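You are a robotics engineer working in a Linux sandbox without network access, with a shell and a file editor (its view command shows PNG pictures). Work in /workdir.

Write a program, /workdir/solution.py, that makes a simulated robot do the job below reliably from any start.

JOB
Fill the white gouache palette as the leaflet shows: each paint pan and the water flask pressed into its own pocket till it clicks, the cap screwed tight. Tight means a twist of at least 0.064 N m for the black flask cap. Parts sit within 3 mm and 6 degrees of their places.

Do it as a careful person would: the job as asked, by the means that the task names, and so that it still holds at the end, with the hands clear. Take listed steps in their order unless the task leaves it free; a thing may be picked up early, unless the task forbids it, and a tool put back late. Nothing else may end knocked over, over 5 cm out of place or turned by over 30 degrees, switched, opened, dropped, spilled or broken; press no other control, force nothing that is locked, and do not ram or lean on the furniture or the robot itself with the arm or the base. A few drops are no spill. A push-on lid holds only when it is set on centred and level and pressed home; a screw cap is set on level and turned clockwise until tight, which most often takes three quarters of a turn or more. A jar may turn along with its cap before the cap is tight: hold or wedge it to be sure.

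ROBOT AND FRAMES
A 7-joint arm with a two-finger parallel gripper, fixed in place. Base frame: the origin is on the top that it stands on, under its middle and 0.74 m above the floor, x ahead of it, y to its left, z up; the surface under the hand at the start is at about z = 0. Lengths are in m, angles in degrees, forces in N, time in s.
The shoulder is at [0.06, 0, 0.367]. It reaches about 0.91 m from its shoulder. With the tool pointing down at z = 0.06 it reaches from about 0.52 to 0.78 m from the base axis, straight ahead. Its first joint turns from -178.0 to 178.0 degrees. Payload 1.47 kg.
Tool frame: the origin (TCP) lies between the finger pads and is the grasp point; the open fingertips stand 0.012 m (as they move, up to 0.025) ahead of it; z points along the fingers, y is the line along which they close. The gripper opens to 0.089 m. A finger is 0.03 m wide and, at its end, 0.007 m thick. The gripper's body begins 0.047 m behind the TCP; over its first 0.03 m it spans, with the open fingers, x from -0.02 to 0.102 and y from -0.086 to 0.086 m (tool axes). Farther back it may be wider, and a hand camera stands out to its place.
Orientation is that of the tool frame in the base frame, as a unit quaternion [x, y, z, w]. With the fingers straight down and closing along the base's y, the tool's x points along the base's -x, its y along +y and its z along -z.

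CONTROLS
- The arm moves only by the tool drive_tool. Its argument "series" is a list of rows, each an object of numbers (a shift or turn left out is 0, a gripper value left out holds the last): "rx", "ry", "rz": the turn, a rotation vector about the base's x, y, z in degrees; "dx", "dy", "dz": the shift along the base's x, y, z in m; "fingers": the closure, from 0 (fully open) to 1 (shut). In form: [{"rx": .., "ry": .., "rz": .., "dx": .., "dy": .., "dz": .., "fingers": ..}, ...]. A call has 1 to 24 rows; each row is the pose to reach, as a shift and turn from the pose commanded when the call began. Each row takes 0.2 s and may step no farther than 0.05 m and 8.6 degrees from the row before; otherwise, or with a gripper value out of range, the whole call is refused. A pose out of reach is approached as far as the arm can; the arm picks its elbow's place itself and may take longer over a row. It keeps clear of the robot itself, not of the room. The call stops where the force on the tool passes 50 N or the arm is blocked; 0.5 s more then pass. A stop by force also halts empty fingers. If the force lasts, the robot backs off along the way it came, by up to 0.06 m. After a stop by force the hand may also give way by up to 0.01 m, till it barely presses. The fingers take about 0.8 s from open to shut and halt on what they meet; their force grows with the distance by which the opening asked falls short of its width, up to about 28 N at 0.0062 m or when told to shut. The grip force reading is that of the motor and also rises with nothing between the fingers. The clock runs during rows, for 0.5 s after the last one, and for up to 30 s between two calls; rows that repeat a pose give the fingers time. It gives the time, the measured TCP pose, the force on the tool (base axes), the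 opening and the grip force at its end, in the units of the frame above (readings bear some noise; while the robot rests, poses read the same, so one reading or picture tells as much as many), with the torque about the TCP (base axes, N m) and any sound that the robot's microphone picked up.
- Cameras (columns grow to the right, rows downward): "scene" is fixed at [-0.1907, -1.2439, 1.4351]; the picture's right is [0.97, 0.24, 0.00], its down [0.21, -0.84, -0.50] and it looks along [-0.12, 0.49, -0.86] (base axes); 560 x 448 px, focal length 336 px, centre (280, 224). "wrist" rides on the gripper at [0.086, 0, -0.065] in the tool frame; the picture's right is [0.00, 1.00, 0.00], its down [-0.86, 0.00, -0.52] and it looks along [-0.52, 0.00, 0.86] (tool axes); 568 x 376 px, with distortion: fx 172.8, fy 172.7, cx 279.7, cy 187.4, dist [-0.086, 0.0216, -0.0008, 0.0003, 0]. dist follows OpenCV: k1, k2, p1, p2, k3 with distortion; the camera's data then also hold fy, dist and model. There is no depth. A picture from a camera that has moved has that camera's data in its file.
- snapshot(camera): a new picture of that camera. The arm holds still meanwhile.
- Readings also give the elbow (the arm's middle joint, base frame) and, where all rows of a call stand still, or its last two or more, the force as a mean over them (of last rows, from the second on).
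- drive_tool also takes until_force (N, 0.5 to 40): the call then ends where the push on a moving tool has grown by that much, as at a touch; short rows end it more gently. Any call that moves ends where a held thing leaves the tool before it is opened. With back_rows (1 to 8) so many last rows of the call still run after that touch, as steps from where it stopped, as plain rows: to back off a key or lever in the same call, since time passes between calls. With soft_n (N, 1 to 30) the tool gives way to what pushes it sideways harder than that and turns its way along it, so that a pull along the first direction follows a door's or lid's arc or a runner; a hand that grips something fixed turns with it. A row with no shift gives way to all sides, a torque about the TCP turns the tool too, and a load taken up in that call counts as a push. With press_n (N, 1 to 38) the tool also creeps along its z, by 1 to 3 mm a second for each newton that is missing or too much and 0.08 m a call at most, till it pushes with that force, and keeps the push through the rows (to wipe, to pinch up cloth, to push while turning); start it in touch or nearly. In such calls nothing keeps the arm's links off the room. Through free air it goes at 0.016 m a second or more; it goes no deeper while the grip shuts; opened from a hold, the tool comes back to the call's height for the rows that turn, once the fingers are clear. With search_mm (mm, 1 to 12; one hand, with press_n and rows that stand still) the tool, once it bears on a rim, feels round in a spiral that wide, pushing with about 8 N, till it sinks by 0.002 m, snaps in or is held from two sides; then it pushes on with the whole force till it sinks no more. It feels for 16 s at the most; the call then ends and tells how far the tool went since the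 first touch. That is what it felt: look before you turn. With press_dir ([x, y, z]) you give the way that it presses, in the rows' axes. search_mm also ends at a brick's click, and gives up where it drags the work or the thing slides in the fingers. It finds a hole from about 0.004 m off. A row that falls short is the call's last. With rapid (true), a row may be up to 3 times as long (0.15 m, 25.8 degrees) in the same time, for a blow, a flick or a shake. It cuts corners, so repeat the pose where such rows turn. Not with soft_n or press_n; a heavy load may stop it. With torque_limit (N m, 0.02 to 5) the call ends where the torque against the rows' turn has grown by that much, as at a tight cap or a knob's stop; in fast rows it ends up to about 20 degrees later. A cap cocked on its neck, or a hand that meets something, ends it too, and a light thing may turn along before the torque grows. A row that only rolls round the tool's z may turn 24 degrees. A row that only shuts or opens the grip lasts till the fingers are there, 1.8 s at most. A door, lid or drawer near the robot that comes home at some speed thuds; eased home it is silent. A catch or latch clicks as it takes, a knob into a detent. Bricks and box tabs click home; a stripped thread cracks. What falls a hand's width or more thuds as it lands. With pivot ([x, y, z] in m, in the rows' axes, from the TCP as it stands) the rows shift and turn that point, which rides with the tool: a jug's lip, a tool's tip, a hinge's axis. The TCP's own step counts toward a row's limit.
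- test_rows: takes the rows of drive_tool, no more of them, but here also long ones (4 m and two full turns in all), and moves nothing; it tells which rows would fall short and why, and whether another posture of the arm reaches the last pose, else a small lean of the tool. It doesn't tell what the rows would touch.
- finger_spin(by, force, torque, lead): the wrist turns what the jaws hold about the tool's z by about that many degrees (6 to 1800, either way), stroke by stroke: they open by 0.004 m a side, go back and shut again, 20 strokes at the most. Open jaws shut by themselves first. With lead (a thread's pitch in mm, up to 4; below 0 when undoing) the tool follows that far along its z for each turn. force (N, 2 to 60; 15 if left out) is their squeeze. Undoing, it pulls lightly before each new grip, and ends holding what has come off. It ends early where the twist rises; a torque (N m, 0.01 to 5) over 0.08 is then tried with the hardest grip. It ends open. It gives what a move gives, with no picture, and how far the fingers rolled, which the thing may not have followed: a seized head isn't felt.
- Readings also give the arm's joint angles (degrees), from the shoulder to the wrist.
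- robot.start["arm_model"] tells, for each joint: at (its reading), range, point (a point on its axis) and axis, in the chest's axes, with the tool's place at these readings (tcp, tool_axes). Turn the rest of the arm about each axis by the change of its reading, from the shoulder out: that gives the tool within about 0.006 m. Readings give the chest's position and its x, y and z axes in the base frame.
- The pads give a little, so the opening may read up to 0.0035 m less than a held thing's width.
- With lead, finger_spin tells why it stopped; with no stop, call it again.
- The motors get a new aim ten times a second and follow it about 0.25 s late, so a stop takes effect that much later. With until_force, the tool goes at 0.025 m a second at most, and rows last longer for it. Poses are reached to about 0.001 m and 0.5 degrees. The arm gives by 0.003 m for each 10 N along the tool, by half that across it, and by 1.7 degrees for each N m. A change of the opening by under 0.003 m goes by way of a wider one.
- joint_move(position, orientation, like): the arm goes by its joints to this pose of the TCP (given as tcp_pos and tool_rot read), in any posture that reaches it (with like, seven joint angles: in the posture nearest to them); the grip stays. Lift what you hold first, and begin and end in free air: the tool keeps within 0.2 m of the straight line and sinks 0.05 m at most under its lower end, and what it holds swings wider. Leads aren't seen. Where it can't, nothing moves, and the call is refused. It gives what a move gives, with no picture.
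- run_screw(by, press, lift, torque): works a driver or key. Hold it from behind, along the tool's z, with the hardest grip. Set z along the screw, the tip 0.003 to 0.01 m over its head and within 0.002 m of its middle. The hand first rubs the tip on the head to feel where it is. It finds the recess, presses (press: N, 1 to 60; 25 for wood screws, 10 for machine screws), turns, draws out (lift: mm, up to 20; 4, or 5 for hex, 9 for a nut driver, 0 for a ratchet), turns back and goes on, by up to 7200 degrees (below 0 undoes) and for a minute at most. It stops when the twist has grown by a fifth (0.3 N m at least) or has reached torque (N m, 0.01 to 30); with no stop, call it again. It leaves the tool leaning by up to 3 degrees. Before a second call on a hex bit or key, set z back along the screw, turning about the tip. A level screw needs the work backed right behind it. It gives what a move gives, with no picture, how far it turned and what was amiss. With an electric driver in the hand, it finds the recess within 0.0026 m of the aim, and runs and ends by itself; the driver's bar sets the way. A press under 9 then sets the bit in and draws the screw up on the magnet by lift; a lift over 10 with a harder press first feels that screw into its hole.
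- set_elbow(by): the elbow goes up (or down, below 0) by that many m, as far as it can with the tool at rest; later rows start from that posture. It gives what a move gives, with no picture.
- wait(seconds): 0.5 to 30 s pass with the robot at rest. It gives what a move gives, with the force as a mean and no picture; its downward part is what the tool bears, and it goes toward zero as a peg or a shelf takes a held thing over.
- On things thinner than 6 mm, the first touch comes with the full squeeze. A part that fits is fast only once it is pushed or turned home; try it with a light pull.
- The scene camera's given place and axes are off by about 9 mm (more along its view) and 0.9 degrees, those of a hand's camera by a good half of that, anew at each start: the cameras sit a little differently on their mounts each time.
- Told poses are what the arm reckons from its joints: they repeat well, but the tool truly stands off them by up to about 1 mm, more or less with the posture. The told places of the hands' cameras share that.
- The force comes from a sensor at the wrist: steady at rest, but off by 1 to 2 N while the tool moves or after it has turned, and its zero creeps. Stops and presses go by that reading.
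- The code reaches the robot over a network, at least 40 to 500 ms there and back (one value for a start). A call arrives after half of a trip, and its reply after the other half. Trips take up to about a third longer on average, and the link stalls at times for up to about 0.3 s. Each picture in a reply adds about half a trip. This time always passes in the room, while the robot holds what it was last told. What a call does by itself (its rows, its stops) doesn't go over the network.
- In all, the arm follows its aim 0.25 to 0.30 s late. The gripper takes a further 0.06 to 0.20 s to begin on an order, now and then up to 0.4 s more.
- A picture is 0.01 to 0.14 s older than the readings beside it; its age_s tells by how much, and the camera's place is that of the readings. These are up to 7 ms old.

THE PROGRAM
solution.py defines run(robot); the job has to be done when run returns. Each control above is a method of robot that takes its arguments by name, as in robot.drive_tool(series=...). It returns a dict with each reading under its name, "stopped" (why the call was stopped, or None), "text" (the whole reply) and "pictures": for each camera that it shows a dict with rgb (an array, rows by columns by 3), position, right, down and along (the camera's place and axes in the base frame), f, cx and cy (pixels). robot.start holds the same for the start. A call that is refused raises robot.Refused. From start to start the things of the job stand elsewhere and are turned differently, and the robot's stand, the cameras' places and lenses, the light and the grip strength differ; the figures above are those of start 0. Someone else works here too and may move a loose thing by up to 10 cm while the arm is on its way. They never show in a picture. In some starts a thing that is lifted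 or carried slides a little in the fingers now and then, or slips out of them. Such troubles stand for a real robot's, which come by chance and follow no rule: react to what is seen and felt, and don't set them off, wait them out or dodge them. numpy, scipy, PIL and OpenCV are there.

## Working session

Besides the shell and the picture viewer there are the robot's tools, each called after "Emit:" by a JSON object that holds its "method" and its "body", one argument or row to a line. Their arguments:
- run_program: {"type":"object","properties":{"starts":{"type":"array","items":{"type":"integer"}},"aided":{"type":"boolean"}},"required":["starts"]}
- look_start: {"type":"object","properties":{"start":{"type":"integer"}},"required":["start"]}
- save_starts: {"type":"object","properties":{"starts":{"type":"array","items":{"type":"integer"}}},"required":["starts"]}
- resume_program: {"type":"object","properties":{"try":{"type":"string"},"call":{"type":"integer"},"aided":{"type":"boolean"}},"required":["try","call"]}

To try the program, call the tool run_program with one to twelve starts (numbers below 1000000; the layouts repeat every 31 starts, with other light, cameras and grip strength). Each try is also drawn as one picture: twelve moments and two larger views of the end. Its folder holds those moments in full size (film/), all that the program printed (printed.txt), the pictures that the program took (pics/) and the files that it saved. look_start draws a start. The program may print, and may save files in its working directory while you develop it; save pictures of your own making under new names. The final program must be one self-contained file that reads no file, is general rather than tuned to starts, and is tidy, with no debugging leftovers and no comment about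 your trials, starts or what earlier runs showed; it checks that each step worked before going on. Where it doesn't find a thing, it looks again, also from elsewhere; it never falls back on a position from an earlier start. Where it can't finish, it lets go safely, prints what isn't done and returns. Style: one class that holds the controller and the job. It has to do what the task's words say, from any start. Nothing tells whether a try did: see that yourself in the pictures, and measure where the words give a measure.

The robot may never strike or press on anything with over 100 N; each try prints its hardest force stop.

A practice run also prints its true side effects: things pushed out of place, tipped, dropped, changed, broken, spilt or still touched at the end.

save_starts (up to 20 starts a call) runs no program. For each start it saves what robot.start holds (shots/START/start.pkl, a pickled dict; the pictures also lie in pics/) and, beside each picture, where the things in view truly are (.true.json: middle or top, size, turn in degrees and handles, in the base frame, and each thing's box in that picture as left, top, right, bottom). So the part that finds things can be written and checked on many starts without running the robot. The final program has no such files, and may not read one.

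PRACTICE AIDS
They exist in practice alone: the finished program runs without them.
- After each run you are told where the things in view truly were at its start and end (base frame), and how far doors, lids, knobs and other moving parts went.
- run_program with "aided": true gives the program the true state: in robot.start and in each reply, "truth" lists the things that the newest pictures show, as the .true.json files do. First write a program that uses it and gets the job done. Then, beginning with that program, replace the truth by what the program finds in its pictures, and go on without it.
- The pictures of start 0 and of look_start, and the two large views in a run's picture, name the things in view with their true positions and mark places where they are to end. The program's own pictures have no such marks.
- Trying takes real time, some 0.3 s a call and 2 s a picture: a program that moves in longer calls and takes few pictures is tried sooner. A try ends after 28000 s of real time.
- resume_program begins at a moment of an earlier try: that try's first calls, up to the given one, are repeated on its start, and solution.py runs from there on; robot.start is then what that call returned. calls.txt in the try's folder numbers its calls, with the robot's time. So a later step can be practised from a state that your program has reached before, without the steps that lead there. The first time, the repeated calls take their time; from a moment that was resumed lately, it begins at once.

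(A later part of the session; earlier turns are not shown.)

```bash
cd /workdir; cat src/00_head.py src/05_shapes.py src/10_class.py src/20_arm.py
```

```text
"""Fill the gouache palette: six paint pans, the water flask, then the flask's screw cap.

Everything is found with the wrist camera. Poses are 4 x 4 matrices in the base frame. The palette
frame has its origin on the table under the palette's middle, with x towards the flask pocket and y
towards the mixing wells. A part's frame lies in the middle of its bounding box, with z up.
"""
import contextlib
import functools
import heapq
import itertools
from types import SimpleNamespace

import cv2
import numpy as np
from numpy.lib.stride_tricks import sliding_window_view
from scipy.ndimage import map_coordinates
from scipy.optimize import least_squares
from scipy.spatial.transform import Rotation

# The leaflet's steps. The pans fill the pockets in this order, from the end far from the flask.
PANS = ("yellow", "orange", "red", "blue", "green", "brown")
STEPS = PANS + ("flask", "cap")

# The paints after white balance: hue and its tolerance (degrees), least and greatest saturation.
PAINTS = {"yellow": (77, 12, 0.42, 2.0), "orange": (53, 12, 0.52, 2.0), "red": (28, 11, 0.45, 2.0),
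          "blue": (264, 30, 0.28, 2.0), "green": (145, 35, 0.13, 2.0), "brown": (44, 11, 0.16, 0.66)}
FLASK_HUE = 235

# Sizes of the set (half sizes where so named).
HALF = {**dict.fromkeys(PANS, np.array([0.010, 0.016, 0.007])),
        "flask": np.array([0.020, 0.015, 0.026]), "cap": np.array([0.015, 0.015, 0.0075])}
BULK = {**{name: [(0.0, half)] for name, half in HALF.items()},
        "flask": [(-0.0065, (0.020, 0.015, 0.0195)), (0.0195, (0.010, 0.010, 0.0065))]}
BOARD_HALF, BOARD_TOP = (0.310, 0.125), 0.009
PLATE_HALF, PLATE_TOP = (0.1245, 0.0545), 0.019
CLEATS_HALF, CLEATS_TOP = ((0.088, 0.068), (0.138, 0.039)), 0.0155
PAN_FRAME = SimpleNamespace(at=(-0.0325, -0.022), half=(0.0808, 0.0193), top=0.023)
FLASK_FRAME = SimpleNamespace(at=(0.092, 0.0), half=(0.0244, 0.0194), top=0.029)
POCKETS = {name: SimpleNamespace(at=(-0.100 + 0.027 * i, -0.022), half=(0.0105, 0.0165), top=0.023)
           for i, name in enumerate(PANS)}
POCKETS["flask"] = SimpleNamespace(at=FLASK_FRAME.at, half=(0.0206, 0.0156), top=FLASK_FRAME.top)
LEAFLET_HALF, LEAFLET_SLOPE = (0.210, 0.165), 54.0
GRIP_LEVEL = {**dict.fromkeys(PANS, -0.0003), "flask": -0.004, "cap": -0.002}
FLASK_SHOULDER, CAP_HEIGHT = 0.011, 0.022
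WORK_AREA, WALL_BEHIND, CLUTTER_TOP = (0.54, 0.33), 0.37, 0.06

# Fitting: a close-up's pixel size, the cost of an edge that does not show, and the worth of paint against edges.
CELL, MISSING_EDGE, PAINT_WORTH = 0.0004, 0.15, 150.0
LEAST_EDGES, LEAST_PAINT = {**dict.fromkeys(PANS, 0.33), "flask": 0.38, "cap": 0.38}, 0.35
BROAD_FIT = [(24, 0.0025, 0.0008, 3), (12, 0.0015, 0.0004, 4)]
FINE_FIT = [(6, 0.001, 0.0004, 3), (4, 0.0007, 0, 4), (2, 0.0004, 0, 7), (1, 0.0002, 0, 6)]

# Sizes of the robot.
SHOULDER = np.array([0.06, 0.0, 0.367])
UPPER_ARM, UPPER_ARM_KINK = 0.2977, np.radians(10.16)
FOREARM, FOREARM_KINK = 0.3512, np.radians(12.75)
WRIST_BACK, WRIST_ASIDE = 0.247, 0.076
FULL_STRETCH, FULL_OPENING = 0.645, 0.0889
POLE_BEARING = 78.0  # Farther left than this, the arm has to dodge the pole on its stand.

# Handling: the empty hand's least height on its way, how far it stops short of a part, how much wider it opens,
# and how high a part is held over its seat before it goes in.
CRUISE_HEIGHT, STAND_OFF, GRIP_PLAY = 0.105, 0.045, 0.012
HOVER = {**dict.fromkeys(PANS, 0.015), "flask": 0.02, "cap": 0.023}
UPRIGHT_REGRIP, LYING_REGRIP, INVERTED_REGRIP, LEAST_GAP = 4.0, 11.0, 24.0, 0.0007
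CAP_TORQUE, CAP_LEAD, CAP_TURN, CAP_TRAVEL = 0.11, 3.0, 680.0, 0.005
UP = np.array([0.0, 0.0, 1.0])


def shift(x=0.0, y=0.0, z=0.0):
    pose = np.eye(4)
    pose[:3, 3] = x, y, z
    return pose


def turn(x=0.0, y=0.0, z=0.0):
    """The pose that turns by a rotation vector given in degrees."""
    pose = np.eye(4)
    pose[:3, :3] = cv2.Rodrigues(np.radians([x, y, z], dtype=float))[0]
    return pose


def placed(pose, position):
    """The pose's orientation at another position."""
    result = pose.copy()
    result[:3, 3] = position
    return result


def apply(pose, points):
    return np.asarray(points, float) @ pose[:3, :3].T + pose[:3, 3]


def inverse(pose):
    result = np.eye(4)
    result[:3, :3] = pose[:3, :3].T
    result[:3, 3] = -pose[:3, 3] @ pose[:3, :3]
    return result


def rotation_between(start, end):
    """The rotation vector (base axes, degrees) that leads from one orientation to another."""
    return Rotation.from_matrix(end[:3, :3] @ start[:3, :3].T).as_rotvec(degrees=True)


def distance(a, b):
    return float(np.linalg.norm(np.asarray(a) - b))


def is_near(pose, other, metres, degrees):
    return distance(pose[:3, 3], other[:3, 3]) < metres and np.linalg.norm(rotation_between(pose, other)) < degrees


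def unit(vector):
    return vector / max(np.linalg.norm(vector), 1e-9)


def wrap(degrees):
    return (degrees + 180.0) % 360.0 - 180.0


def angle_between(a, b):
    return float(np.degrees(np.arccos(np.clip(unit(a) @ unit(b), -1.0, 1.0))))


def pointing_down(yaw):
    return turn(z=yaw) @ turn(y=180.0)


def lean_and_yaw(tool):
    """Split a tool orientation into turn(*lean) @ pointing_down(yaw)."""
    back = -tool[:3, 2]
    lean = unit(np.array([-back[1], back[0], 0.0])) * angle_between(UP, back)
    upright = turn(*-lean) @ tool
    return lean, float(np.degrees(np.arctan2(-upright[0, 1], upright[1, 1])))


def fingertip_reach(opening):
    """How far the fingertips stand ahead of the TCP; they swing on links 55 mm long."""
    return np.sqrt(0.055 ** 2 - (opening / 2 - 0.009) ** 2) - 0.030


def block(frame, at, half, top, foot=0.0, margin=0.0):
    """An upright obstacle, as (pose, half sizes, margin)."""
    return frame @ shift(at[0], at[1], (top + foot) / 2), np.array([half[0], half[1], (top - foot) / 2]), margin


def hidden(points, eyes, middle, half):
    """Which points a box hides from each of the eyes."""
    rays = eyes[:, None] - points + 1e-9
    centre, spread = (middle - points) / rays, np.abs(half / rays)
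    enter, leave = (centre - spread).max(axis=2), (centre + spread).min(axis=2)
    return (enter < leave) & (leave > 0) & (enter < 1)


def by_cost(options):
    return sorted(options, key=lambda pair: pair[0])


def cheapest_first(options, surcharge):
    """Reorder sorted (cost, option) pairs by cost plus surcharge, working out surcharges only as far as needed."""
    waiting = []
    for number, (cost, option) in enumerate(options):
        while waiting and waiting[0][0] <= cost:
            yield heapq.heappop(waiting)[::2]
        total = cost + surcharge(option)
        if np.isfinite(total):
            heapq.heappush(waiting, (total, number, option))
    yield from (entry[::2] for entry in sorted(waiting))


def rectangle(half_x, half_y):
    return np.array([[half_x, -half_y], [half_x, half_y], [-half_x, half_y], [-half_x, -half_y]])


def circle(radius):
    angles = np.radians(np.arange(0, 360, 15))
    return radius * np.c_[np.cos(angles), np.sin(angles)]


def sides(outline):
    """The sides of an outline as (start, end, outward normal)."""
    corners = np.c_[outline, np.zeros(len(outline))]
    return [(start, end, unit(np.cross(end - start, UP))) for start, end in zip(corners, np.roll(corners, -1, axis=0))]


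def loop(outline, z, slopes, soft=False):
    """Edges round an outline, between two faces whose normals rise by these angles. Soft edges show only in profile."""
    return [(start + UP * z, end + UP * z, *(out * np.cos(slope) + UP * np.sin(slope) for slope in np.radians(slopes)), soft)
            for start, end, out in sides(outline)]


def uprights(outline, foot, top, soft=False):
    walls = sides(outline)
    return [(wall[0] + UP * foot, wall[0] + UP * top, wall[2], last[2], soft)
            for wall, last in zip(walls, walls[-1:] + walls)]


def shape(edges, painted, solids=()):
    """A part's looks: short pieces of its edges, patches of its paint, and boxes (middle, half) that hide edges."""
    pieces = []
    for start, end, *rest in edges:
        count = max(1, round(distance(start, end) / 0.0045))
        pieces += [(start + (end - start) * (i + 0.5) / count, (end - start) / count, *rest) for i in range(count)]
    points, steps, left, right, soft = map(np.array, zip(*pieces))
    spots, areas = map(np.array, zip(*painted))
    return SimpleNamespace(points=points, steps=steps, left=left, right=right, soft=soft, spots=spots, areas=areas,
                           solids=solids)


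def dabs(reach):
    """Small patches round a part's middle, enough to check its colour."""
    return [(unit(np.array(way)) * reach, unit(np.array(way)) * 2e-6)
            for way in itertools.product((-1, 0, 1), repeat=3) if any(way)]


def pan_shape():
    """A white foot, a band of paint, a thin white rim and paint on top."""
    body = rectangle(0.010, 0.016)
    edges = (loop(body, -0.0063, (0, -90)) + loop(body, -0.001, (0, 0)) + loop(body, 0.0059, (0, 0))
             + loop(body, 0.007, (0, 90), True) + loop(rectangle(0.0086, 0.0146), 0.007, (90, 90))
             + uprights(body, -0.0063, 0.007))
    painted = [([x, y, 0.007], UP * 2.1e-5) for x in np.linspace(-0.0065, 0.0065, 4) for y in np.linspace(-0.0125, 0.0125, 6)]
    painted += [(start + (end - start) * share + UP * 0.0025, out * distance(start, end) * 0.0014)
                for start, end, out in sides(body) for share in np.linspace(0.1, 0.9, 5)]
    return shape(edges, painted)


def flask_shape():
    body, neck = rectangle(0.020, 0.015), circle(0.0098)
    edges = (loop(body, -0.026, (0, -90)) + loop(body, FLASK_SHOULDER, (0, 45)) + uprights(body, -0.026, FLASK_SHOULDER)
             + loop(rectangle(0.0175, 0.0125), 0.0135, (45, 90), True) + loop(neck, 0.026, (0, 90))
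             + loop(circle(0.008), 0.026, (90, 90)) + uprights(neck, 0.015, 0.026, True))
    return shape(edges, dabs(0.012), [((0, 0, -0.007), (0.0175, 0.0125, 0.018)), ((0, 0, 0.019), (0.0068, 0.0068, 0.0065))])


def cap_shape():
    """A short cylinder whose bore shows at its open end."""
    rim = circle(0.015)
    return shape(loop(rim, -0.0075, (0, -90)) + loop(rim, 0.0075, (0, 90)) + uprights(rim, -0.0075, 0.0075, True)
                 + loop(circle(0.011), -0.0075, (-90, -90)), dabs(0.007))


STAND = [block(np.eye(4), (0.0, 0.041), (0.138, 0.177), 0.102, foot=0.066, margin=0.002),
         block(np.eye(4), (0.0, 0.0), (0.11, 0.11), 0.066), block(np.eye(4), (-0.095, 0.17), (0.04, 0.04), 1.0)]
SHAPES = {**dict.fromkeys(PANS, pan_shape()), "flask": flask_shape(), "cap": cap_shape()}


class PaletteFiller:
    """Finds the palette and its loose parts, and fits the parts in the leaflet's order."""

    def __init__(self, robot):
        self.robot = robot
        self.random = np.random.default_rng(0)
        self.sounds = []
        self.take_readings(robot.start)
        self.arm_model = {key: np.array(value) for key, value in robot.start["arm_model"].items()}
        self.mount = inverse(self.tool) @ self.told_camera(robot.start["pictures"]["wrist"])
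        self.mount_error = np.eye(4)
        self.white = None
        self.palette = None
        self.leaflet = None
        self.clutter_map = None
        self.clutter = []
        self.parts = {}
        self.last_view = None
        self.seated = []
        self.held = None
        self.failed_grasps = []

    def require(self, condition, complaint):
        if not condition:
            raise RuntimeError(complaint)

    def note(self, *words):
        print(f"[{self.reply['t']:.0f}]", *words)

    # ------------------------------------------------------------------ arm

    def command(self, control, **arguments):
        """Call a control and keep its readings."""
        reply = getattr(self.robot, control)(**arguments)
        self.take_readings(reply)
        return reply

    def take_readings(self, reply):
        self.reply = reply
        self.tool = shift(*reply["tcp_pos"])
        self.tool[:3, :3] = Rotation.from_quat(reply["tool_rot"]).as_matrix()
        self.sounds += str(reply.get("heard") or "").replace(",", " ").split()

    def rows(self, path):
        keys = ("dx", "dy", "dz", "rx", "ry", "rz")
        steps = (np.r_[pose[:3, 3] - self.tool[:3, 3], rotation_between(self.tool, pose)] for pose in path)
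        return [dict(zip(keys, map(float, step))) for step in steps]

    def drive(self, path, **options):
        """Drive through closely spaced poses. Tells whether the arm got through without a stop."""
        while path:
            path = self.straight(self.tool, path[0]) + path[1:]
            leg, path = path[:20], path[20:]
            reply = self.command("drive_tool", series=self.rows(leg), **options)
            if reply["stopped"] or not is_near(self.tool, leg[-1], 0.004, 3.0):
                return False
        return True

    def straight(self, start, goal, step=0.04):
        way, spin = goal[:3, 3] - start[:3, 3], rotation_between(start, goal)
        count = int(max(np.linalg.norm(way) / step, np.linalg.norm(spin) / 7.0)) + 1
        return [placed(turn(*spin * share) @ start, start[:3, 3] + way * share)
                for share in np.arange(1, count + 1) / count]

    def slide(self, goal, step=0.04, **options):
        return self.drive(self.straight(self.tool, goal, step), **options)

    def swing(self, start, goal, extra_yaw):
        """Poses on an arc round the shoulder, with the hand turning by extra_yaw beyond the short way."""
        ends = []
        for pose in (start, goal):
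            x, y, z = pose[:3, 3] - SHOULDER
            lean, yaw = lean_and_yaw(pose)
            ends.append(np.r_[np.hypot(x, y), np.arctan2(y, x), z, yaw, lean])
        change = ends[1] - ends[0]
        change[3] = wrap(change[3]) + extra_yaw
        length = np.linalg.norm([change[0], change[1] * max(ends[0][0], ends[1][0]), change[2]])
        count = int(max(length / 0.04, (abs(change[3]) + np.linalg.norm(change[4:])) / 7.5)) + 1
        path = []
        for share in np.arange(1, count + 1) / count:
            radius, bearing, z, yaw, *lean = ends[0] + change * share
            position = SHOULDER + [radius * np.cos(bearing), radius * np.sin(bearing), z]
            path.append(placed(turn(*lean) @ pointing_down(yaw), position))
        return path

    def posture(self, tool):
        """The arm's posture for a tool pose, with the elbow up."""
        axis = tool[:3, 2]
        outward = unit((tool[:3, 3] - SHOULDER) * [1, 1, 0])
        aside = unit(outward - axis * (outward @ axis))
        for _ in range(3):
            way = tool[:3, 3] - WRIST_BACK * axis - WRIST_ASIDE * aside - SHOULDER
            stretch = np.linalg.norm(way)
            rise, ahead = np.arcsin(way[2] / stretch), unit(way * [1, 1, 0])
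            upper, lower = (np.arccos(np.clip((stretch ** 2 + a ** 2 - b ** 2) / (2 * stretch * a), -1.0, 1.0))
                            for a, b in ((UPPER_ARM, FOREARM), (FOREARM, UPPER_ARM)))
            pitch = rise - lower - FOREARM_KINK
            forearm = ahead * np.cos(pitch) + UP * np.sin(pitch)
            aside = unit(forearm - axis * (forearm @ axis))
            aside = aside if aside @ outward + aside[2] > 0 else -aside
        hinge, elbow_hinge = np.cross(aside, axis), np.cross(UP, ahead)
        shoulder = np.pi / 2 - rise - upper - UPPER_ARM_KINK
        joints = np.degrees([np.arctan2(way[1], way[0]), shoulder, 0.0, np.pi / 2 - pitch - shoulder,
                             np.arctan2(np.cross(elbow_hinge, hinge) @ forearm, elbow_hinge @ hinge),
                             np.arctan2(forearm @ aside, forearm @ axis),
                             np.arctan2(-aside @ tool[:3, 1], aside @ tool[:3, 0])])
        return SimpleNamespace(stretch=stretch, bend=joints[5], roll=joints[6], joints=joints)

    def strain(self, tool):
        """A cost that is zero for an easy posture and passes one near the arm's limits."""
        arm = self.posture(tool)
        return (max(0.0, (arm.stretch - 0.615) / 0.025) ** 3 + max(0.0, (0.20 - arm.stretch) / 0.06) ** 2
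                + max(0.0, (abs(arm.roll) - 140.0) / 35.0) ** 2 + max(0.0, (20.0 - arm.bend) / 60.0)
                + max(0.0, (arm.joints[0] - POLE_BEARING) / 12.0) ** 2)

    @functools.lru_cache(maxsize=64)
    def hand_spheres(self, opening):
        """The hand and wrist as rows of x, y, z and radius in the tool frame."""
        tip, pad = fingertip_reach(opening), opening / 2
        half = [(x, pad + y, tip - back, 0.0) for x in np.linspace(-0.015, 0.015, 5)
                for back, thick in ((0, 0.007), (0.006, 0.007), (0.013, 0.007), (0.02, 0.011), (0.035, 0.011))
                for y in (0.0, thick)]
        for x in (-0.006, 0.006):
            half += [(x, pad + 0.014, tip - 0.046, 0.012), (x, pad + 0.026, tip - 0.061, 0.017),
                     (x, pad / 2 + 0.032, tip / 2 - 0.076, 0.018), (x, 0.035, -0.09, 0.025)]
        half += [(0.0, 0.02, -0.068, 0.025), (0.084, 0.012, -0.068, 0.024)]
        middle = [(0.055, 0.0, -0.09, 0.025), (0.0, 0.0, -0.115, 0.052), (0.0, 0.0, -0.16, 0.052),
                  (0.0, 0.0, -WRIST_BACK, WRIST_ASIDE + 0.04)]
        return np.vstack([half, np.array(half) * [1, -1, 1, 1], middle])

    def moving_spheres(self):
        """The hand as it is now, with the part that it holds."""
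        spheres = self.hand_spheres(self.reply["gripper_width"])
        if self.held:
            outline = np.array(list(itertools.product((-1, 0, 1), repeat=3))) * HALF[self.held.name]
            spheres = np.vstack([spheres, np.c_[apply(self.held.in_hand, outline), np.zeros(27)]])
        return spheres

    def obstacles(self, skip=None):
        """All that the hand has to keep clear of, but for the part named, as stacked boxes with margins."""
        boxes = [block(np.eye(4), (0, 0), (3, 3), 0.0, foot=-1.0)] + STAND + self.clutter
        if self.palette is not None:
            boxes += [block(self.palette, (0, 0), BOARD_HALF, BOARD_TOP, foot=-0.1),
                      block(self.palette, (0, 0), PLATE_HALF, PLATE_TOP),
                      block(self.palette, (0, WALL_BEHIND + 0.5), (2.0, 0.5), 2.0, margin=0.01)]
            boxes += [block(self.palette, (0, 0), half, CLEATS_TOP) for half in CLEATS_HALF]
            boxes += [block(self.palette, wall.at, wall.half, wall.top) for wall in (PAN_FRAME, FLASK_FRAME)]
            boxes.append(block(self.leaflet @ turn(x=LEAFLET_SLOPE), (0, LEAFLET_HALF[1]),
                               np.add(LEAFLET_HALF, (0.015, 0.0)), 0.0, foot=-0.2, margin=0.005))
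        boxes += [(pose @ shift(z=level), half, 0.0) for name, pose in self.parts.items() if name != skip
                  for level, half in BULK[name]]
        return self.stacked(boxes)

    def stacked(self, boxes):
        poses, halves, margins = map(np.array, zip(*boxes))
        return poses[:, :3, :3], poses[:, None, :3, 3], halves[:, None], margins[:, None]

    def raised(self, obstacles):
        """The obstacles other than the table and the board."""
        return tuple(array[obstacles[1][:, 0, 2] > 0.0] for array in obstacles)

    def clearance(self, tool, spheres, obstacles):
        """The smallest gap between spheres that ride on the tool and the obstacles."""
        axes, middles, halves, margins = obstacles
        beyond = np.abs((apply(tool, spheres[:, :3]) - middles) @ axes) - halves
        gaps = np.linalg.norm(np.maximum(beyond, 0.0), axis=2) + np.minimum(beyond.max(axis=2), 0.0)
        return float((gaps - margins - spheres[:, 3]).min())

    def can_follow(self, path):
        """Whether the arm, moving its joints as little as it can, gets along a path elbow up and within its ranges."""
        joints, (lowest, highest) = np.array(self.reply["joint angles"]), self.arm_model["range"].T
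        for goal in path:
            for _ in range(3):
                tool, jacobian = self.kinematics(joints)
                error = np.r_[goal[:3, 3] - tool[:3, 3], np.radians(rotation_between(tool, goal))]
                joints = joints + np.degrees(np.linalg.solve(jacobian @ jacobian.T + 1e-4 * np.eye(6), error) @ jacobian)
            if (not is_near(tool, goal, 0.002, 1.0) or (joints < lowest + 2).any() or (joints > highest - 2).any()
                    or abs(joints[2]) > 70.0):
                return False
        return True

    def in_reach(self, path):
        """Whether the robot itself takes a path to be in its reach."""
        sample = path[::-1][::len(path) // 24 + 1][::-1]
        try:
            return "fall short" not in self.robot.test_rows(series=self.rows(sample))["text"]
        except self.robot.Refused:
            return False

    def least_gap(self, path, spheres, obstacles):
        return min(self.clearance(pose, spheres, obstacles)
                   for start, end in zip(path, path[1:]) for pose in self.straight(start, end, 0.012))

    def way_out(self, tool, height, spheres, obstacles):
        """A way up to a height, as (least gap, last pose): along the tool's axis, else straight up or inwards."""
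        back = tool[:3, 2] / min(tool[2, 2], -0.3)
        inward = unit((SHOULDER - tool[:3, 3]) * [1, 1, 0])
        options = []
        for way in (back, (back + UP) / 2, UP, UP + inward / 2):
            pose = shift(*way * max(height - tool[2, 3], 0.0)) @ tool
            if self.posture(pose).stretch < FULL_STRETCH:
                options.append((self.least_gap([tool, pose], spheres, obstacles), pose))
                if options[-1][0] > 0.0:
                    return options[-1]
        return options[0] if options else (-np.inf, tool)

    def rise(self, height):
        return self.slide(self.way_out(self.tool, height, self.moving_spheres(), self.obstacles())[1])

    def route(self, goal, then=()):
        """The lowest clear path (up, across, down) to goal from where the poses in `then` can be reached."""
        spheres, obstacles = self.moving_spheres(), self.obstacles()
        stays_low = self.held or is_near(self.tool, goal, 0.03, 15.0)
        lowest = max(self.tool[2, 3], goal[2, 3], 0.0 if stays_low else CRUISE_HEIGHT)
        onward = [pose for ends in zip([goal, *then], then) for pose in self.straight(*ends)]
        for extra_yaw in (0.0, -360.0, 360.0):
            for height in lowest + np.array([0.0, 0.012, 0.025, 0.05, 0.08, 0.12, 0.17, 0.23]):
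                (_, start), (gap, end) = (self.way_out(pose, height, spheres, obstacles) for pose in (self.tool, goal))
                across = self.swing(start, end, extra_yaw)
                if gap > 0.0 and self.least_gap([start] + across, spheres, obstacles) > 0.008:
                    path = self.straight(self.tool, start) + across + self.straight(end, goal)
                    if self.can_follow(path + onward) and self.in_reach(path + onward):
                        return path
                    break
        return None

    def kinematics(self, joints):
        """The tool's pose for joint angles, and how it shifts and turns for each radian of each joint."""
        model, pose, points, axes = self.arm_model, shift(z=SHOULDER[2]), [], []
        for angle, point, axis in zip(joints - model["at"], model["point"], model["axis"]):
            points.append(apply(pose, point))
            axes.append(pose[:3, :3] @ axis)
            pose = pose @ shift(*point) @ turn(*axis * angle) @ shift(*-point)
        tool = shift(*model["tcp"])
        tool[:3, :3] = model["tool_axes"].T
        tool = pose @ tool
        return tool, np.c_[np.cross(axes, tool[:3, 3] - points), axes].T

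    def centre_arm(self, roll):
        """Rise into free air, then go by the joints to an easy, elbow-up posture with the hand down at that roll."""
        spheres, obstacles = self.moving_spheres(), self.obstacles()
        lowest = np.clip(self.tool[2, 3], CRUISE_HEIGHT, 0.38)
        for height in np.arange(lowest, 0.4, 0.04):
            self.rise(height)
            x, y, _ = self.tool[:3, 3]
            bearing = min(np.degrees(np.arctan2(y, x)), POLE_BEARING - 8.0)
            easy = placed(pointing_down(0.0), apply(turn(z=bearing), [np.clip(np.hypot(x, y), 0.36, 0.6), 0.0, height]))
            easy = easy @ turn(z=roll - self.posture(easy).roll)
            joints = self.posture(easy).joints
            if all(self.clearance(self.kinematics(step)[0], spheres, obstacles) > 0.035
                   for step in np.linspace(self.reply["joint angles"], joints, 30)):
                with contextlib.suppress(self.robot.Refused):
                    self.command("joint_move", position=easy[:3, 3].tolist(), like=joints.tolist(),
                                 orientation=Rotation.from_matrix(easy[:3, :3]).as_quat().tolist())
                    return
                self.note("joint move refused")

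    def travel(self, goals):
        """Go to the first of the (pose, poses to follow, label) that there is a route to, and return its label."""
        if abs(self.reply["joint angles"][2]) > 25.0 and not self.held:
            self.centre_arm(np.clip(self.reply["joint angles"][6], -150.0, 150.0))
        any_goal, *rounds = itertools.tee(goals, 4)
        self.require(next(any_goal, None), "there is no room for the hand")
        for limit, options in zip((3, 30, 30), rounds):
            routes = ((self.route(goal, then), label) for goal, then, label in itertools.islice(options, limit))
            path, label = next((pair for pair in routes if pair[0]), (None, None))
            if path and self.drive(path):
                return label
            self.require(not (path and self.reply["stopped"]), f"the arm was stopped ({self.reply['stopped']})")
            self.note("centring the arm", bool(path), self.reply["joint angles"])
            self.centre_arm(0.0)
        raise RuntimeError("there is no clear way for the arm")

    def set_opening(self, opening):
        self.command("drive_tool", series=[{"fingers": float(np.clip(1 - opening / FULL_OPENING, 0, 1))}])
```

```bash
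cd /workdir; cat src/30_cam.py src/40_palette.py src/50_detect.py
```

```text
    # ------------------------------------------------------------------ camera

    def told_camera(self, picture):
        camera = shift(*picture["position"])
        axes = np.array([picture["right"], picture["down"], picture["along"]]).T
        camera[:3, :3] = Rotation.from_matrix(axes).as_matrix()
        return camera

    def as_view(self, picture, on_hand=True):
        camera = self.told_camera(picture)
        view = SimpleNamespace(rgb=picture["rgb"].astype(np.float32), told=camera, tool=self.tool,
                               focal=np.array([picture["f"], picture.get("fy", picture["f"])]),
                               centre=np.array([picture["cx"], picture["cy"]]), dist=picture.get("dist", np.zeros(5)))
        in_the_way = [[0.016, 0.0, 0.026]]
        if self.held:
            in_the_way += list(apply(self.held.in_hand, SHAPES[self.held.name].points))
        view.last_row = self.project(view, apply(self.tool, in_the_way))[:, 1].min() - 3.0 if on_hand else len(view.rgb)
        return view

    def shoot(self):
        self.last_view = self.as_view(self.robot.snapshot(camera="wrist")["pictures"]["wrist"])
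        return self.last_view

    def eye(self, view):
        """Where the camera stood."""
        return (view.told @ self.mount_error)[:3, 3]

    def project(self, view, points, mount_error=None):
        """Pixel positions of points; those behind or far beside the camera land outside the picture."""
        camera = view.told @ (self.mount_error if mount_error is None else mount_error)
        local = apply(inverse(camera), points)
        x, y = np.moveaxis(np.clip(local[..., :2] / np.maximum(local[..., 2:], 1e-6), -3.0, 3.0), -1, 0)
        k1, k2, p1, p2, k3 = view.dist
        r2 = x * x + y * y
        gain = 1 + r2 * (k1 + r2 * (k2 + r2 * k3))
        bent = (x * gain + 2 * p1 * x * y + p2 * (r2 + 2 * x * x), y * gain + 2 * p2 * x * y + p1 * (r2 + 2 * y * y))
        return np.stack(bent, axis=-1) * view.focal + view.centre

    def in_sight(self, view, pixels, margin=2.0):
        """Which pixels lie in the picture and above the fingers."""
        x, y = pixels[..., 0], pixels[..., 1]
        return (x > margin) & (x < view.rgb.shape[1] - 1 - margin) & (y > margin) & (y < view.last_row - margin)

    def top_view(self, view, frame, half, cell):
        """The picture laid out on a frame's xy plane (columns along x, rows along y), and where it is valid."""
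        x, y = (np.arange(-round(h / cell), round(h / cell) + 1) * cell for h in half)
        pixels = self.project(view, apply(frame, np.stack([*np.meshgrid(x, y), np.zeros((len(y), len(x)))], -1)))
        image = cv2.remap(view.rgb, pixels.astype(np.float32), None, cv2.INTER_LINEAR, borderMode=cv2.BORDER_REPLICATE)
        return image, self.in_sight(view, pixels)

    def blocked(self, eye, target, size, obstacles):
        """Whether something stands between an eye and a thing of that size."""
        shares = np.linspace(0.3, 0.9, 7)[:, None]
        return self.clearance(np.eye(4), np.c_[target + (eye - target) * shares, size * (1 - shares)], obstacles) < 0

    def look_at(self, target, height, cost=lambda tool, eye: 0.0):
        """Take a picture of a point from about that height above it, with the hand pointing down."""
        spheres, obstacles = self.moving_spheres(), self.obstacles()
        options = []
        for yaw, ahead, aside, rise in itertools.product(range(0, 360, 15), (0.1, 0.4), (-0.8, -0.4, 0, 0.4, 0.8),
                                                         (1.0, 1.3)):
            tool = pointing_down(yaw)
            eye = target + apply(tool, [ahead, aside, -1.0]) * height * rise
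            tool = placed(tool, eye - apply(tool, self.mount[:3, 3]))
            effort = distance(tool[:3, 3], self.tool[:3, 3]) + angle_between(tool[:3, 0], self.tool[:3, 0]) / 400
            options.append((cost(tool, eye) + effort + 2 * aside ** 4 + 2 * (rise - 1), (tool, eye)))

        def surcharge(option):
            tool, eye = option
            if self.strain(tool) > 1.0 or self.clearance(tool, spheres, obstacles) < 0.015:
                return np.inf
            return (2 * self.strain(tool) + abs(self.posture(tool).roll - self.reply["joint angles"][6]) / 800
                    + 5.0 * self.blocked(eye, target, 0.025, obstacles))

        self.travel((tool, (), None) for _, (tool, _) in cheapest_first(by_cost(options), surcharge))
        return self.shoot()

    # ------------------------------------------------------------------ palette

    def seat(self, name):
        """Where a part belongs."""
        if name == "cap":
            return self.seat("flask") @ shift(z=CAP_HEIGHT)
        return self.palette @ shift(*POCKETS[name].at, PLATE_TOP + HALF[name][2])

    def palette_pattern(self, cell):
        """The palette's brightness as seen from above, with a strip of the board round it."""
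        x, y = np.meshgrid(*(np.arange(-round(h / cell), round(h / cell) + 1) * cell for h in (0.15, 0.08)))
        layers = [((0, 0), half, 0.6) for half in CLEATS_HALF] + [((0, 0), PLATE_HALF, 1.0)]
        layers += [(wall.at, np.add(wall.half, 0.001), 0.2) for wall in (PAN_FRAME, FLASK_FRAME)]
        layers += [(pocket.at, np.subtract(pocket.half, 0.001), 0.5 if name in self.seated else 0.9)
                   for name, pocket in POCKETS.items()]
        pattern = np.full(x.shape, 0.4)
        for at, half, brightness in layers:
            cover = (np.clip((half[0] - abs(x - at[0])) / cell + 0.5, 0, 1)
                     * np.clip((half[1] - abs(y - at[1])) / cell + 0.5, 0, 1))
            pattern += cover * (brightness - pattern)
        return cv2.GaussianBlur(pattern.astype(np.float32), (0, 0), 0.7)

    def match_palette(self, view, around, reach, yaws, cell):
        """The palette pose within reach of a frame that best explains a picture, and its correlation."""
        image, valid = self.top_view(view, around @ shift(z=0.021), (reach + 0.17,) * 2, cell)
        grey = image.mean(axis=2)
        grey[~valid] = np.median(grey[valid]) if valid.any() else 0.0
        pattern, middle = self.palette_pattern(cell), (len(grey) - 1) / 2
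        best = (-1.0, around)
        for yaw in yaws:
            turned = cv2.warpAffine(grey, cv2.getRotationMatrix2D((middle, middle), float(yaw), 1.0), grey.shape,
                                    borderMode=cv2.BORDER_REPLICATE)
            _, score, _, corner = cv2.minMaxLoc(cv2.matchTemplate(turned, pattern, cv2.TM_CCOEFF_NORMED))
            if score > best[0]:
                offset = (np.add(corner, (np.array(pattern.shape[::-1]) - 1) / 2) - middle) * cell
                best = (score, around @ turn(z=yaw) @ shift(*offset))
        return best

    def palette_edges(self, eye):
        """Points on the palette's bright-to-dark outlines as seen from eye (palette frame).

        Returns the points, the directions along the outlines and the directions to their bright sides.
        """
        outlines = [(pocket, -1, 0.4) for name, pocket in POCKETS.items() if name not in self.seated]
        outlines += [(PAN_FRAME, 1, 0.9), (FLASK_FRAME, 1, 0.8)]
        outlines += [(SimpleNamespace(at=(0, 0), half=PLATE_HALF, top=PLATE_TOP), -1, 0.9)]
        edges = []
        for (outline, facing, span), axis, side in itertools.product(outlines, (0, 1), (-1, 1)):
            along, bright = np.eye(3)[1 - axis], np.eye(3)[axis] * side * facing
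            middle = np.r_[outline.at, 0.0] + np.eye(3)[axis] * side * outline.half[axis]
            wall_is_seen = (eye - middle) @ bright > 0
            if outline.top == PLATE_TOP and not wall_is_seen:
                continue
            middle[2] = PLATE_TOP if wall_is_seen else outline.top
            length = outline.half[1 - axis] * span
            edges += [(middle + along * step, along, bright)
                      for step in np.linspace(-length, length, int(length / 0.004) + 2)]
        edges = np.array(edges)
        for name in self.seated:
            middle = apply(inverse(self.palette), self.seat(name)[:3, 3])
            edges = edges[~hidden(edges[:, 0], eye[None], middle, HALF[name] + 0.0015)[0]]
        return np.moveaxis(edges, 1, 0)

    def measure_edges(self, view, palette, reach):
        """Palette points, the pixels where their outlines show, the normals of these, and how many should show."""
        points, along, bright = self.palette_edges(apply(inverse(palette), self.eye(view)))
        pixels, ahead, aside = (self.project(view, apply(palette, points + 0.001 * way))
                                for way in (0.0, along, bright))
        normals = (ahead - pixels)[:, ::-1] * [-1, 1]
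        normals /= np.linalg.norm(normals, axis=1, keepdims=True) + 1e-9
        normals *= np.sign(((aside - pixels) * normals).sum(axis=1, keepdims=True))
        steps = np.arange(-reach - 0.75, reach + 0.76, 0.25)
        probes = pixels[:, None] + normals[:, None] * steps[:, None]
        profiles = map_coordinates(view.rgb.mean(axis=2), [probes[..., 1], probes[..., 0]], mode="nearest")
        slopes = profiles[:, 4:] - profiles[:, :-4]
        peak = slopes[:, 1:-1].argmax(axis=1) + 1
        before, top, after = (slopes[np.arange(len(peak)), peak + step] for step in (-1, 0, 1))
        offsets = steps[peak + 2] + 0.125 * (before - after) / np.minimum(before - 2 * top + after, -1e-6)
        in_sight = self.in_sight(view, pixels, reach)
        good = in_sight & (top > 15.0) & (np.abs(offsets) < reach)
        return points[good], (pixels + normals * offsets[:, None])[good], normals[good], in_sight.sum()

    def fit_palette(self, views, guesses, calibrate):
        """Fit the palette's pose, and with calibrate the camera's mount too, to outlines in the pictures.

        Tells whether enough outline points agree; only then is the result kept.
        """
        def unpack(x):
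            palette = guesses[0] @ shift(*x[:2] / 1000) @ turn(z=x[2])
            return palette, shift(*x[4:7] / 1000) @ turn(*x[7:]) if calibrate else self.mount_error

        def misfit(x):
            palette, error = unpack(x)
            return np.concatenate([((self.project(view, apply(palette, points), error) - pixels) * normals).sum(axis=1)
                                   + x[3] for view, (points, pixels, normals, _) in zip(views, edges)]
                                  + [np.repeat(x * stiffness[:len(x)], 25)])

        stiffness = np.array([0.01, 0.01, 0.01, 0.1, 0.08, 0.08, 0.08, 0.6, 0.6, 0.6] if calibrate else [0.1, 0.1, 0.3, 0.3])
        edges = [self.measure_edges(view, guess, 3.0) for view, guess in zip(views, guesses)]
        solution = least_squares(misfit, np.zeros(10 if calibrate else 4), loss="soft_l1", f_scale=1.0).x
        solution = least_squares(misfit, solution, loss="cauchy", f_scale=0.4).x
        agreeing = np.abs(misfit(solution)[:-25 * len(solution)]) < 0.7
        self.note("palette fit", solution.round(2), agreeing.sum(), sum(edge[3] for edge in edges))
        if agreeing.sum() < 0.5 * sum(edge[3] for edge in edges):
            return False
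        self.palette, self.mount_error = unpack(solution)
        return True

    def find_palette(self):
        """Look from high up where the scene camera suggests the palette, then all round, until it shows."""
        scene = self.as_view(self.robot.start["pictures"]["scene"], on_hand=False)
        places = [self.match_palette(scene, shift(x=0.4), 0.55, range(0, 360, 5), 0.005)[1][:3, 3]]
        places += [apply(turn(z=bearing), [0.5, 0.0, 0.0]) for bearing in (0, -30, 30, -60, 60)]
        self.rise(0.35)
        for place in places:
            view = self.look_at(place, 0.41)
            _, palette = self.match_palette(view, shift(*place), 0.4, range(0, 360, 5), 0.005)
            score, palette = self.match_palette(view, palette, 0.02, np.r_[-5:6, 175:186], 0.002)
            self.note("palette match", round(score, 2), palette[:2, 3].round(3), palette[:2, 0].round(2))
            if score > 0.7:
                self.palette, self.leaflet = palette, palette @ shift(y=0.15)
                views = self.calibrate()
                if views:
                    return [view] + views
        raise RuntimeError("the palette was not found")

    def calibrate(self):
        """Look at the palette from all round, to learn both its pose and how the camera sits on the hand."""
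        views, guesses = [], []
        first = 120.0 if self.reply["joint angles"][6] > 0 else -120.0
        middle = apply(self.palette, [0.0, -0.01, PLATE_TOP])
        for roll, side in zip(np.linspace(first, -first, 4), (1, -1, 1, -1)):
            view = self.look_at(middle, 0.18, lambda tool, eye: abs(wrap(self.posture(tool).roll - roll)) / 60
                                + 10 * abs((eye - middle) @ tool[:3, 1] - 0.07 * side))
            score, guess = self.match_palette(view, self.palette, 0.03, np.arange(-3, 3.1, 0.5), 0.0015)
            self.note("palette match", round(score, 2))
            if score > 0.6:
                views.append(view)
                guesses.append(guess)
        fitted = (len(views) > 2 and self.fit_palette(views, guesses, True)
                  and self.fit_palette(views, [self.palette] * len(views), True))
        return views if fitted else []


    # ------------------------------------------------------------------ surroundings

    def balance_white(self, views):
        """Take the light's colour from the grey board, and its strength from the white palette."""
        def typical(at, half):
            tops = [self.top_view(view, self.palette @ at, half, 0.004) for view in views]
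            return np.median(np.vstack([image[valid] for image, valid in tops]), axis=0)

        grey = typical(shift(z=BOARD_TOP), (BOARD_HALF[0], 0.18))
        self.white = grey / grey.mean() * typical(shift(y=0.02, z=PLATE_TOP), (0.06, 0.025)).mean()

    def tones(self, image):
        """Lightness, saturation and hue."""
        red, green, blue = np.moveaxis(image / self.white, -1, 0)
        light = (red + green + blue) / 3 + 0.02
        colour = ((red - green) / np.sqrt(2) + 1j * (red + green - 2 * blue) / np.sqrt(6)) / light
        return light, np.abs(colour), np.angle(colour, deg=True)

    def table_grid(self, cell):
        """The palette-frame x and y of the cells that top views of the whole work area have."""
        return np.meshgrid(*(np.arange(-round(h / cell), round(h / cell) + 1) * cell for h in WORK_AREA))

    def blend(self, views, height, cell, measure):
        """The mean of a measure taken on top views of the work area, the nearer views counting more."""
        x, y = self.table_grid(cell)
        total, weights = 0.0, 0.02
        for view in views:
            image, valid = self.top_view(view, self.palette @ shift(z=height), WORK_AREA, cell)
            eye = apply(inverse(self.palette), self.eye(view)) - UP * height
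            weight = (0.1 * eye[2] ** 2 / ((x - eye[0]) ** 2 + (y - eye[1]) ** 2 + eye[2] ** 2) ** 2) ** 2
            weight *= cv2.erode(valid.astype(np.uint8), np.ones((9, 9)))
            total, weights = total + weight * measure(image), weights + weight
        return (total / weights).astype(np.float32)

    def match_leaflet(self, views):
        """The leaflet's pose by the bright edge of its foot, and how much better that fits than the pose known."""
        def foot_edge(image):
            light = np.log(cv2.blur(image.mean(axis=2), (5, 1)) + 5.0)
            return np.clip(np.roll(light, -3, axis=0) - light, 0.0, 0.2) - 0.1

        cell = 0.002
        x, y = self.table_grid(cell)
        evidence = np.where(y > BOARD_HALF[1] + 0.017, self.blend(views, 0.0, cell, foot_edge), np.float32(-0.03))
        middle, known = (np.array(x.shape[::-1]) - 1) / 2, inverse(self.palette) @ self.leaflet
        options, if_unmoved = [], -1.0
        for yaw in np.arange(-15.0, 15.1, 0.5):
            turned = cv2.warpAffine(evidence, cv2.getRotationMatrix2D(tuple(middle), yaw, 1.0), x.shape[::-1])
            last = apply(turn(z=-yaw), known[:3, 3])
            change = (np.abs(x - last[0]) + 3 * np.abs(y - last[1])
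                      + angle_between(known[:3, 0], turn(z=yaw)[:3, 0]) / 200)
            score = cv2.blur(turned, (round(2 * LEAFLET_HALF[0] / cell), 1)) - 0.05 * change - y * 0.03
            best = np.unravel_index(score.argmax(), score.shape)
            options.append((score[best], yaw, x[best], y[best]))
            if_unmoved = score[change < 0.025].max(initial=if_unmoved)
        score, yaw, *place = max(options)
        return self.palette @ turn(z=yaw) @ shift(*place), score - if_unmoved

    def track_leaflet(self, views):
        """If close pictures speak against the leaflet's known place, find it anew from high up."""
        if self.match_leaflet(views)[1] > 0.004:
            self.note("SETBACK? leaflet in doubt")
            self.rise(0.3)
            self.leaflet, _ = self.match_leaflet(views + [self.look_at(apply(self.leaflet, [0.0, -0.03, 0.0]), 0.37)])

    def find_clutter(self, views):
        """Keep boxes round all large coloured things on the grey table.

        A second top view, at their height, tells them from the stretch of table that they only hide.
        """
        def colour(image):
            return np.where(self.tones(image)[1] > 0.14, 1.0, -1.5)

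        cell = 0.005
        x, y = self.table_grid(cell)
        coloured = np.array([self.blend(views, height, cell, colour) for height in (0.0, CLUTTER_TOP)])
        before = coloured if self.clutter_map is None else self.clutter_map
        self.clutter_map = np.where(np.abs(coloured) > np.minimum(np.abs(before), 0.3), coloured, before)
        mask = (self.clutter_map > 0).all(axis=0) & ((np.abs(x) > BOARD_HALF[0]) | (y < -BOARD_HALF[1]))
        mask = cv2.morphologyEx(cv2.medianBlur(mask.astype(np.uint8), 3), cv2.MORPH_OPEN,
                                cv2.getStructuringElement(cv2.MORPH_ELLIPSE, (11, 11)))
        self.clutter = []
        for outline in cv2.findContours(mask, cv2.RETR_EXTERNAL, cv2.CHAIN_APPROX_SIMPLE)[0]:
            middle, size, yaw = cv2.minAreaRect(outline)
            frame = self.palette @ shift(*np.multiply(middle, cell) - WORK_AREA) @ turn(z=yaw)
            half = np.multiply(size, cell / 2)
            self.clutter += [block(frame, (0, 0), half, CLUTTER_TOP, margin=0.007),
                             block(frame, (0, 0), np.maximum(half - 0.025, 0.0), CLUTTER_TOP + 0.05, margin=0.005)]

    # ------------------------------------------------------------------ spotting the parts

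    def paint(self, name, image):
        """How far each pixel has a part's colour, from 0 to 1."""
        light, saturation, hue = self.tones(image)
        if name not in PANS:
            shade = 0.6 - light if name == "cap" else light - 0.25
            return np.clip(shade / 0.12, 0, 1) * np.clip((0.3 - saturation) / 0.1, 0, 1)
        paint, tolerance, least, most = PAINTS[name]
        return (np.exp(-(wrap(hue - paint) / tolerance) ** 4) * np.clip(3 * saturation / least - 2.2, 0, 1)
                * np.clip((most - saturation) / 0.1, 0, 1))

    def likeness(self, name, image):
        """A measure in which a part stands out from what lies round it."""
        if name in PANS:
            return self.paint(name, image)
        light, saturation, hue = self.tones(image)
        if name == "cap":
            return -1.2 * np.log(light) - 5.0 * np.maximum(saturation - 0.08, 0.0)
        tint = saturation * np.cos(np.radians(hue - FLASK_HUE))
        return np.log(light) + 4.0 * np.clip(tint, -0.05, 0.15) - 4.0 * np.maximum(saturation - 0.22, 0.0)

    def sightings(self, name, views, look):
        """Places where something of a part's size stands out with the look of a part, the likeliest first."""
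        cell, size, height = 0.003, float(np.linalg.norm(HALF[name])), BOARD_TOP / 2 + HALF[name][2]
        ring = [np.round(turn(z=bearing)[:2, 0] * (size + 0.012) / cell).astype(int) for bearing in range(0, 360, 30)]

        def standing_out(image):
            likeness = self.likeness(look, cv2.GaussianBlur(image, (0, 0), 0.7)).astype(np.float32)
            middle, near = (cv2.GaussianBlur(likeness, (0, 0), blur / cell) for blur in (0.3 * size, 0.004))
            return np.clip(middle - np.sort([np.roll(near, step, axis=(0, 1)) for step in ring], axis=0)[-3], -0.2, 1.0)

        response = self.blend(views, height + 0.3 * HALF[name][2], cell, standing_out)
        x, y = self.table_grid(cell)
        peaks = (response == cv2.dilate(response, np.ones((13, 13)))) & (response > 0.05)
        x, y, response = x[peaks], y[peaks], response[peaks]
        on_palette = (np.abs(x) < PLATE_HALF[0]) & (np.abs(y) < PLATE_HALF[1])
        places = apply(self.palette, np.c_[x, y, height + PLATE_TOP * on_palette])
        if look not in PANS:
            response[on_palette] *= 0.5
        for other, pose in self.parts.items():
            response[np.linalg.norm(places[:, :2] - pose[:2, 3], axis=1) < 0.017] *= 1.0 if other == name else 0.3
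        return [place for place in places[np.argsort(-response)] if self.is_vacant(name, place)]

    def is_vacant(self, name, place):
        """Whether a part could be at a place: in front of the leaflet, and where no other thing is known to be."""
        x, y, _ = apply(inverse(self.leaflet), place)
        return (not (abs(x) < LEAFLET_HALF[0] + 0.02 and y > -0.003)
                and all(distance(place, pose[:3, 3]) > 0.012 for other, pose in self.parts.items() if other != name)
                and all((np.abs(apply(inverse(pose), place)) > half)[:2].any()
                        for pose, half, _ in self.clutter + STAND[1:]))
```

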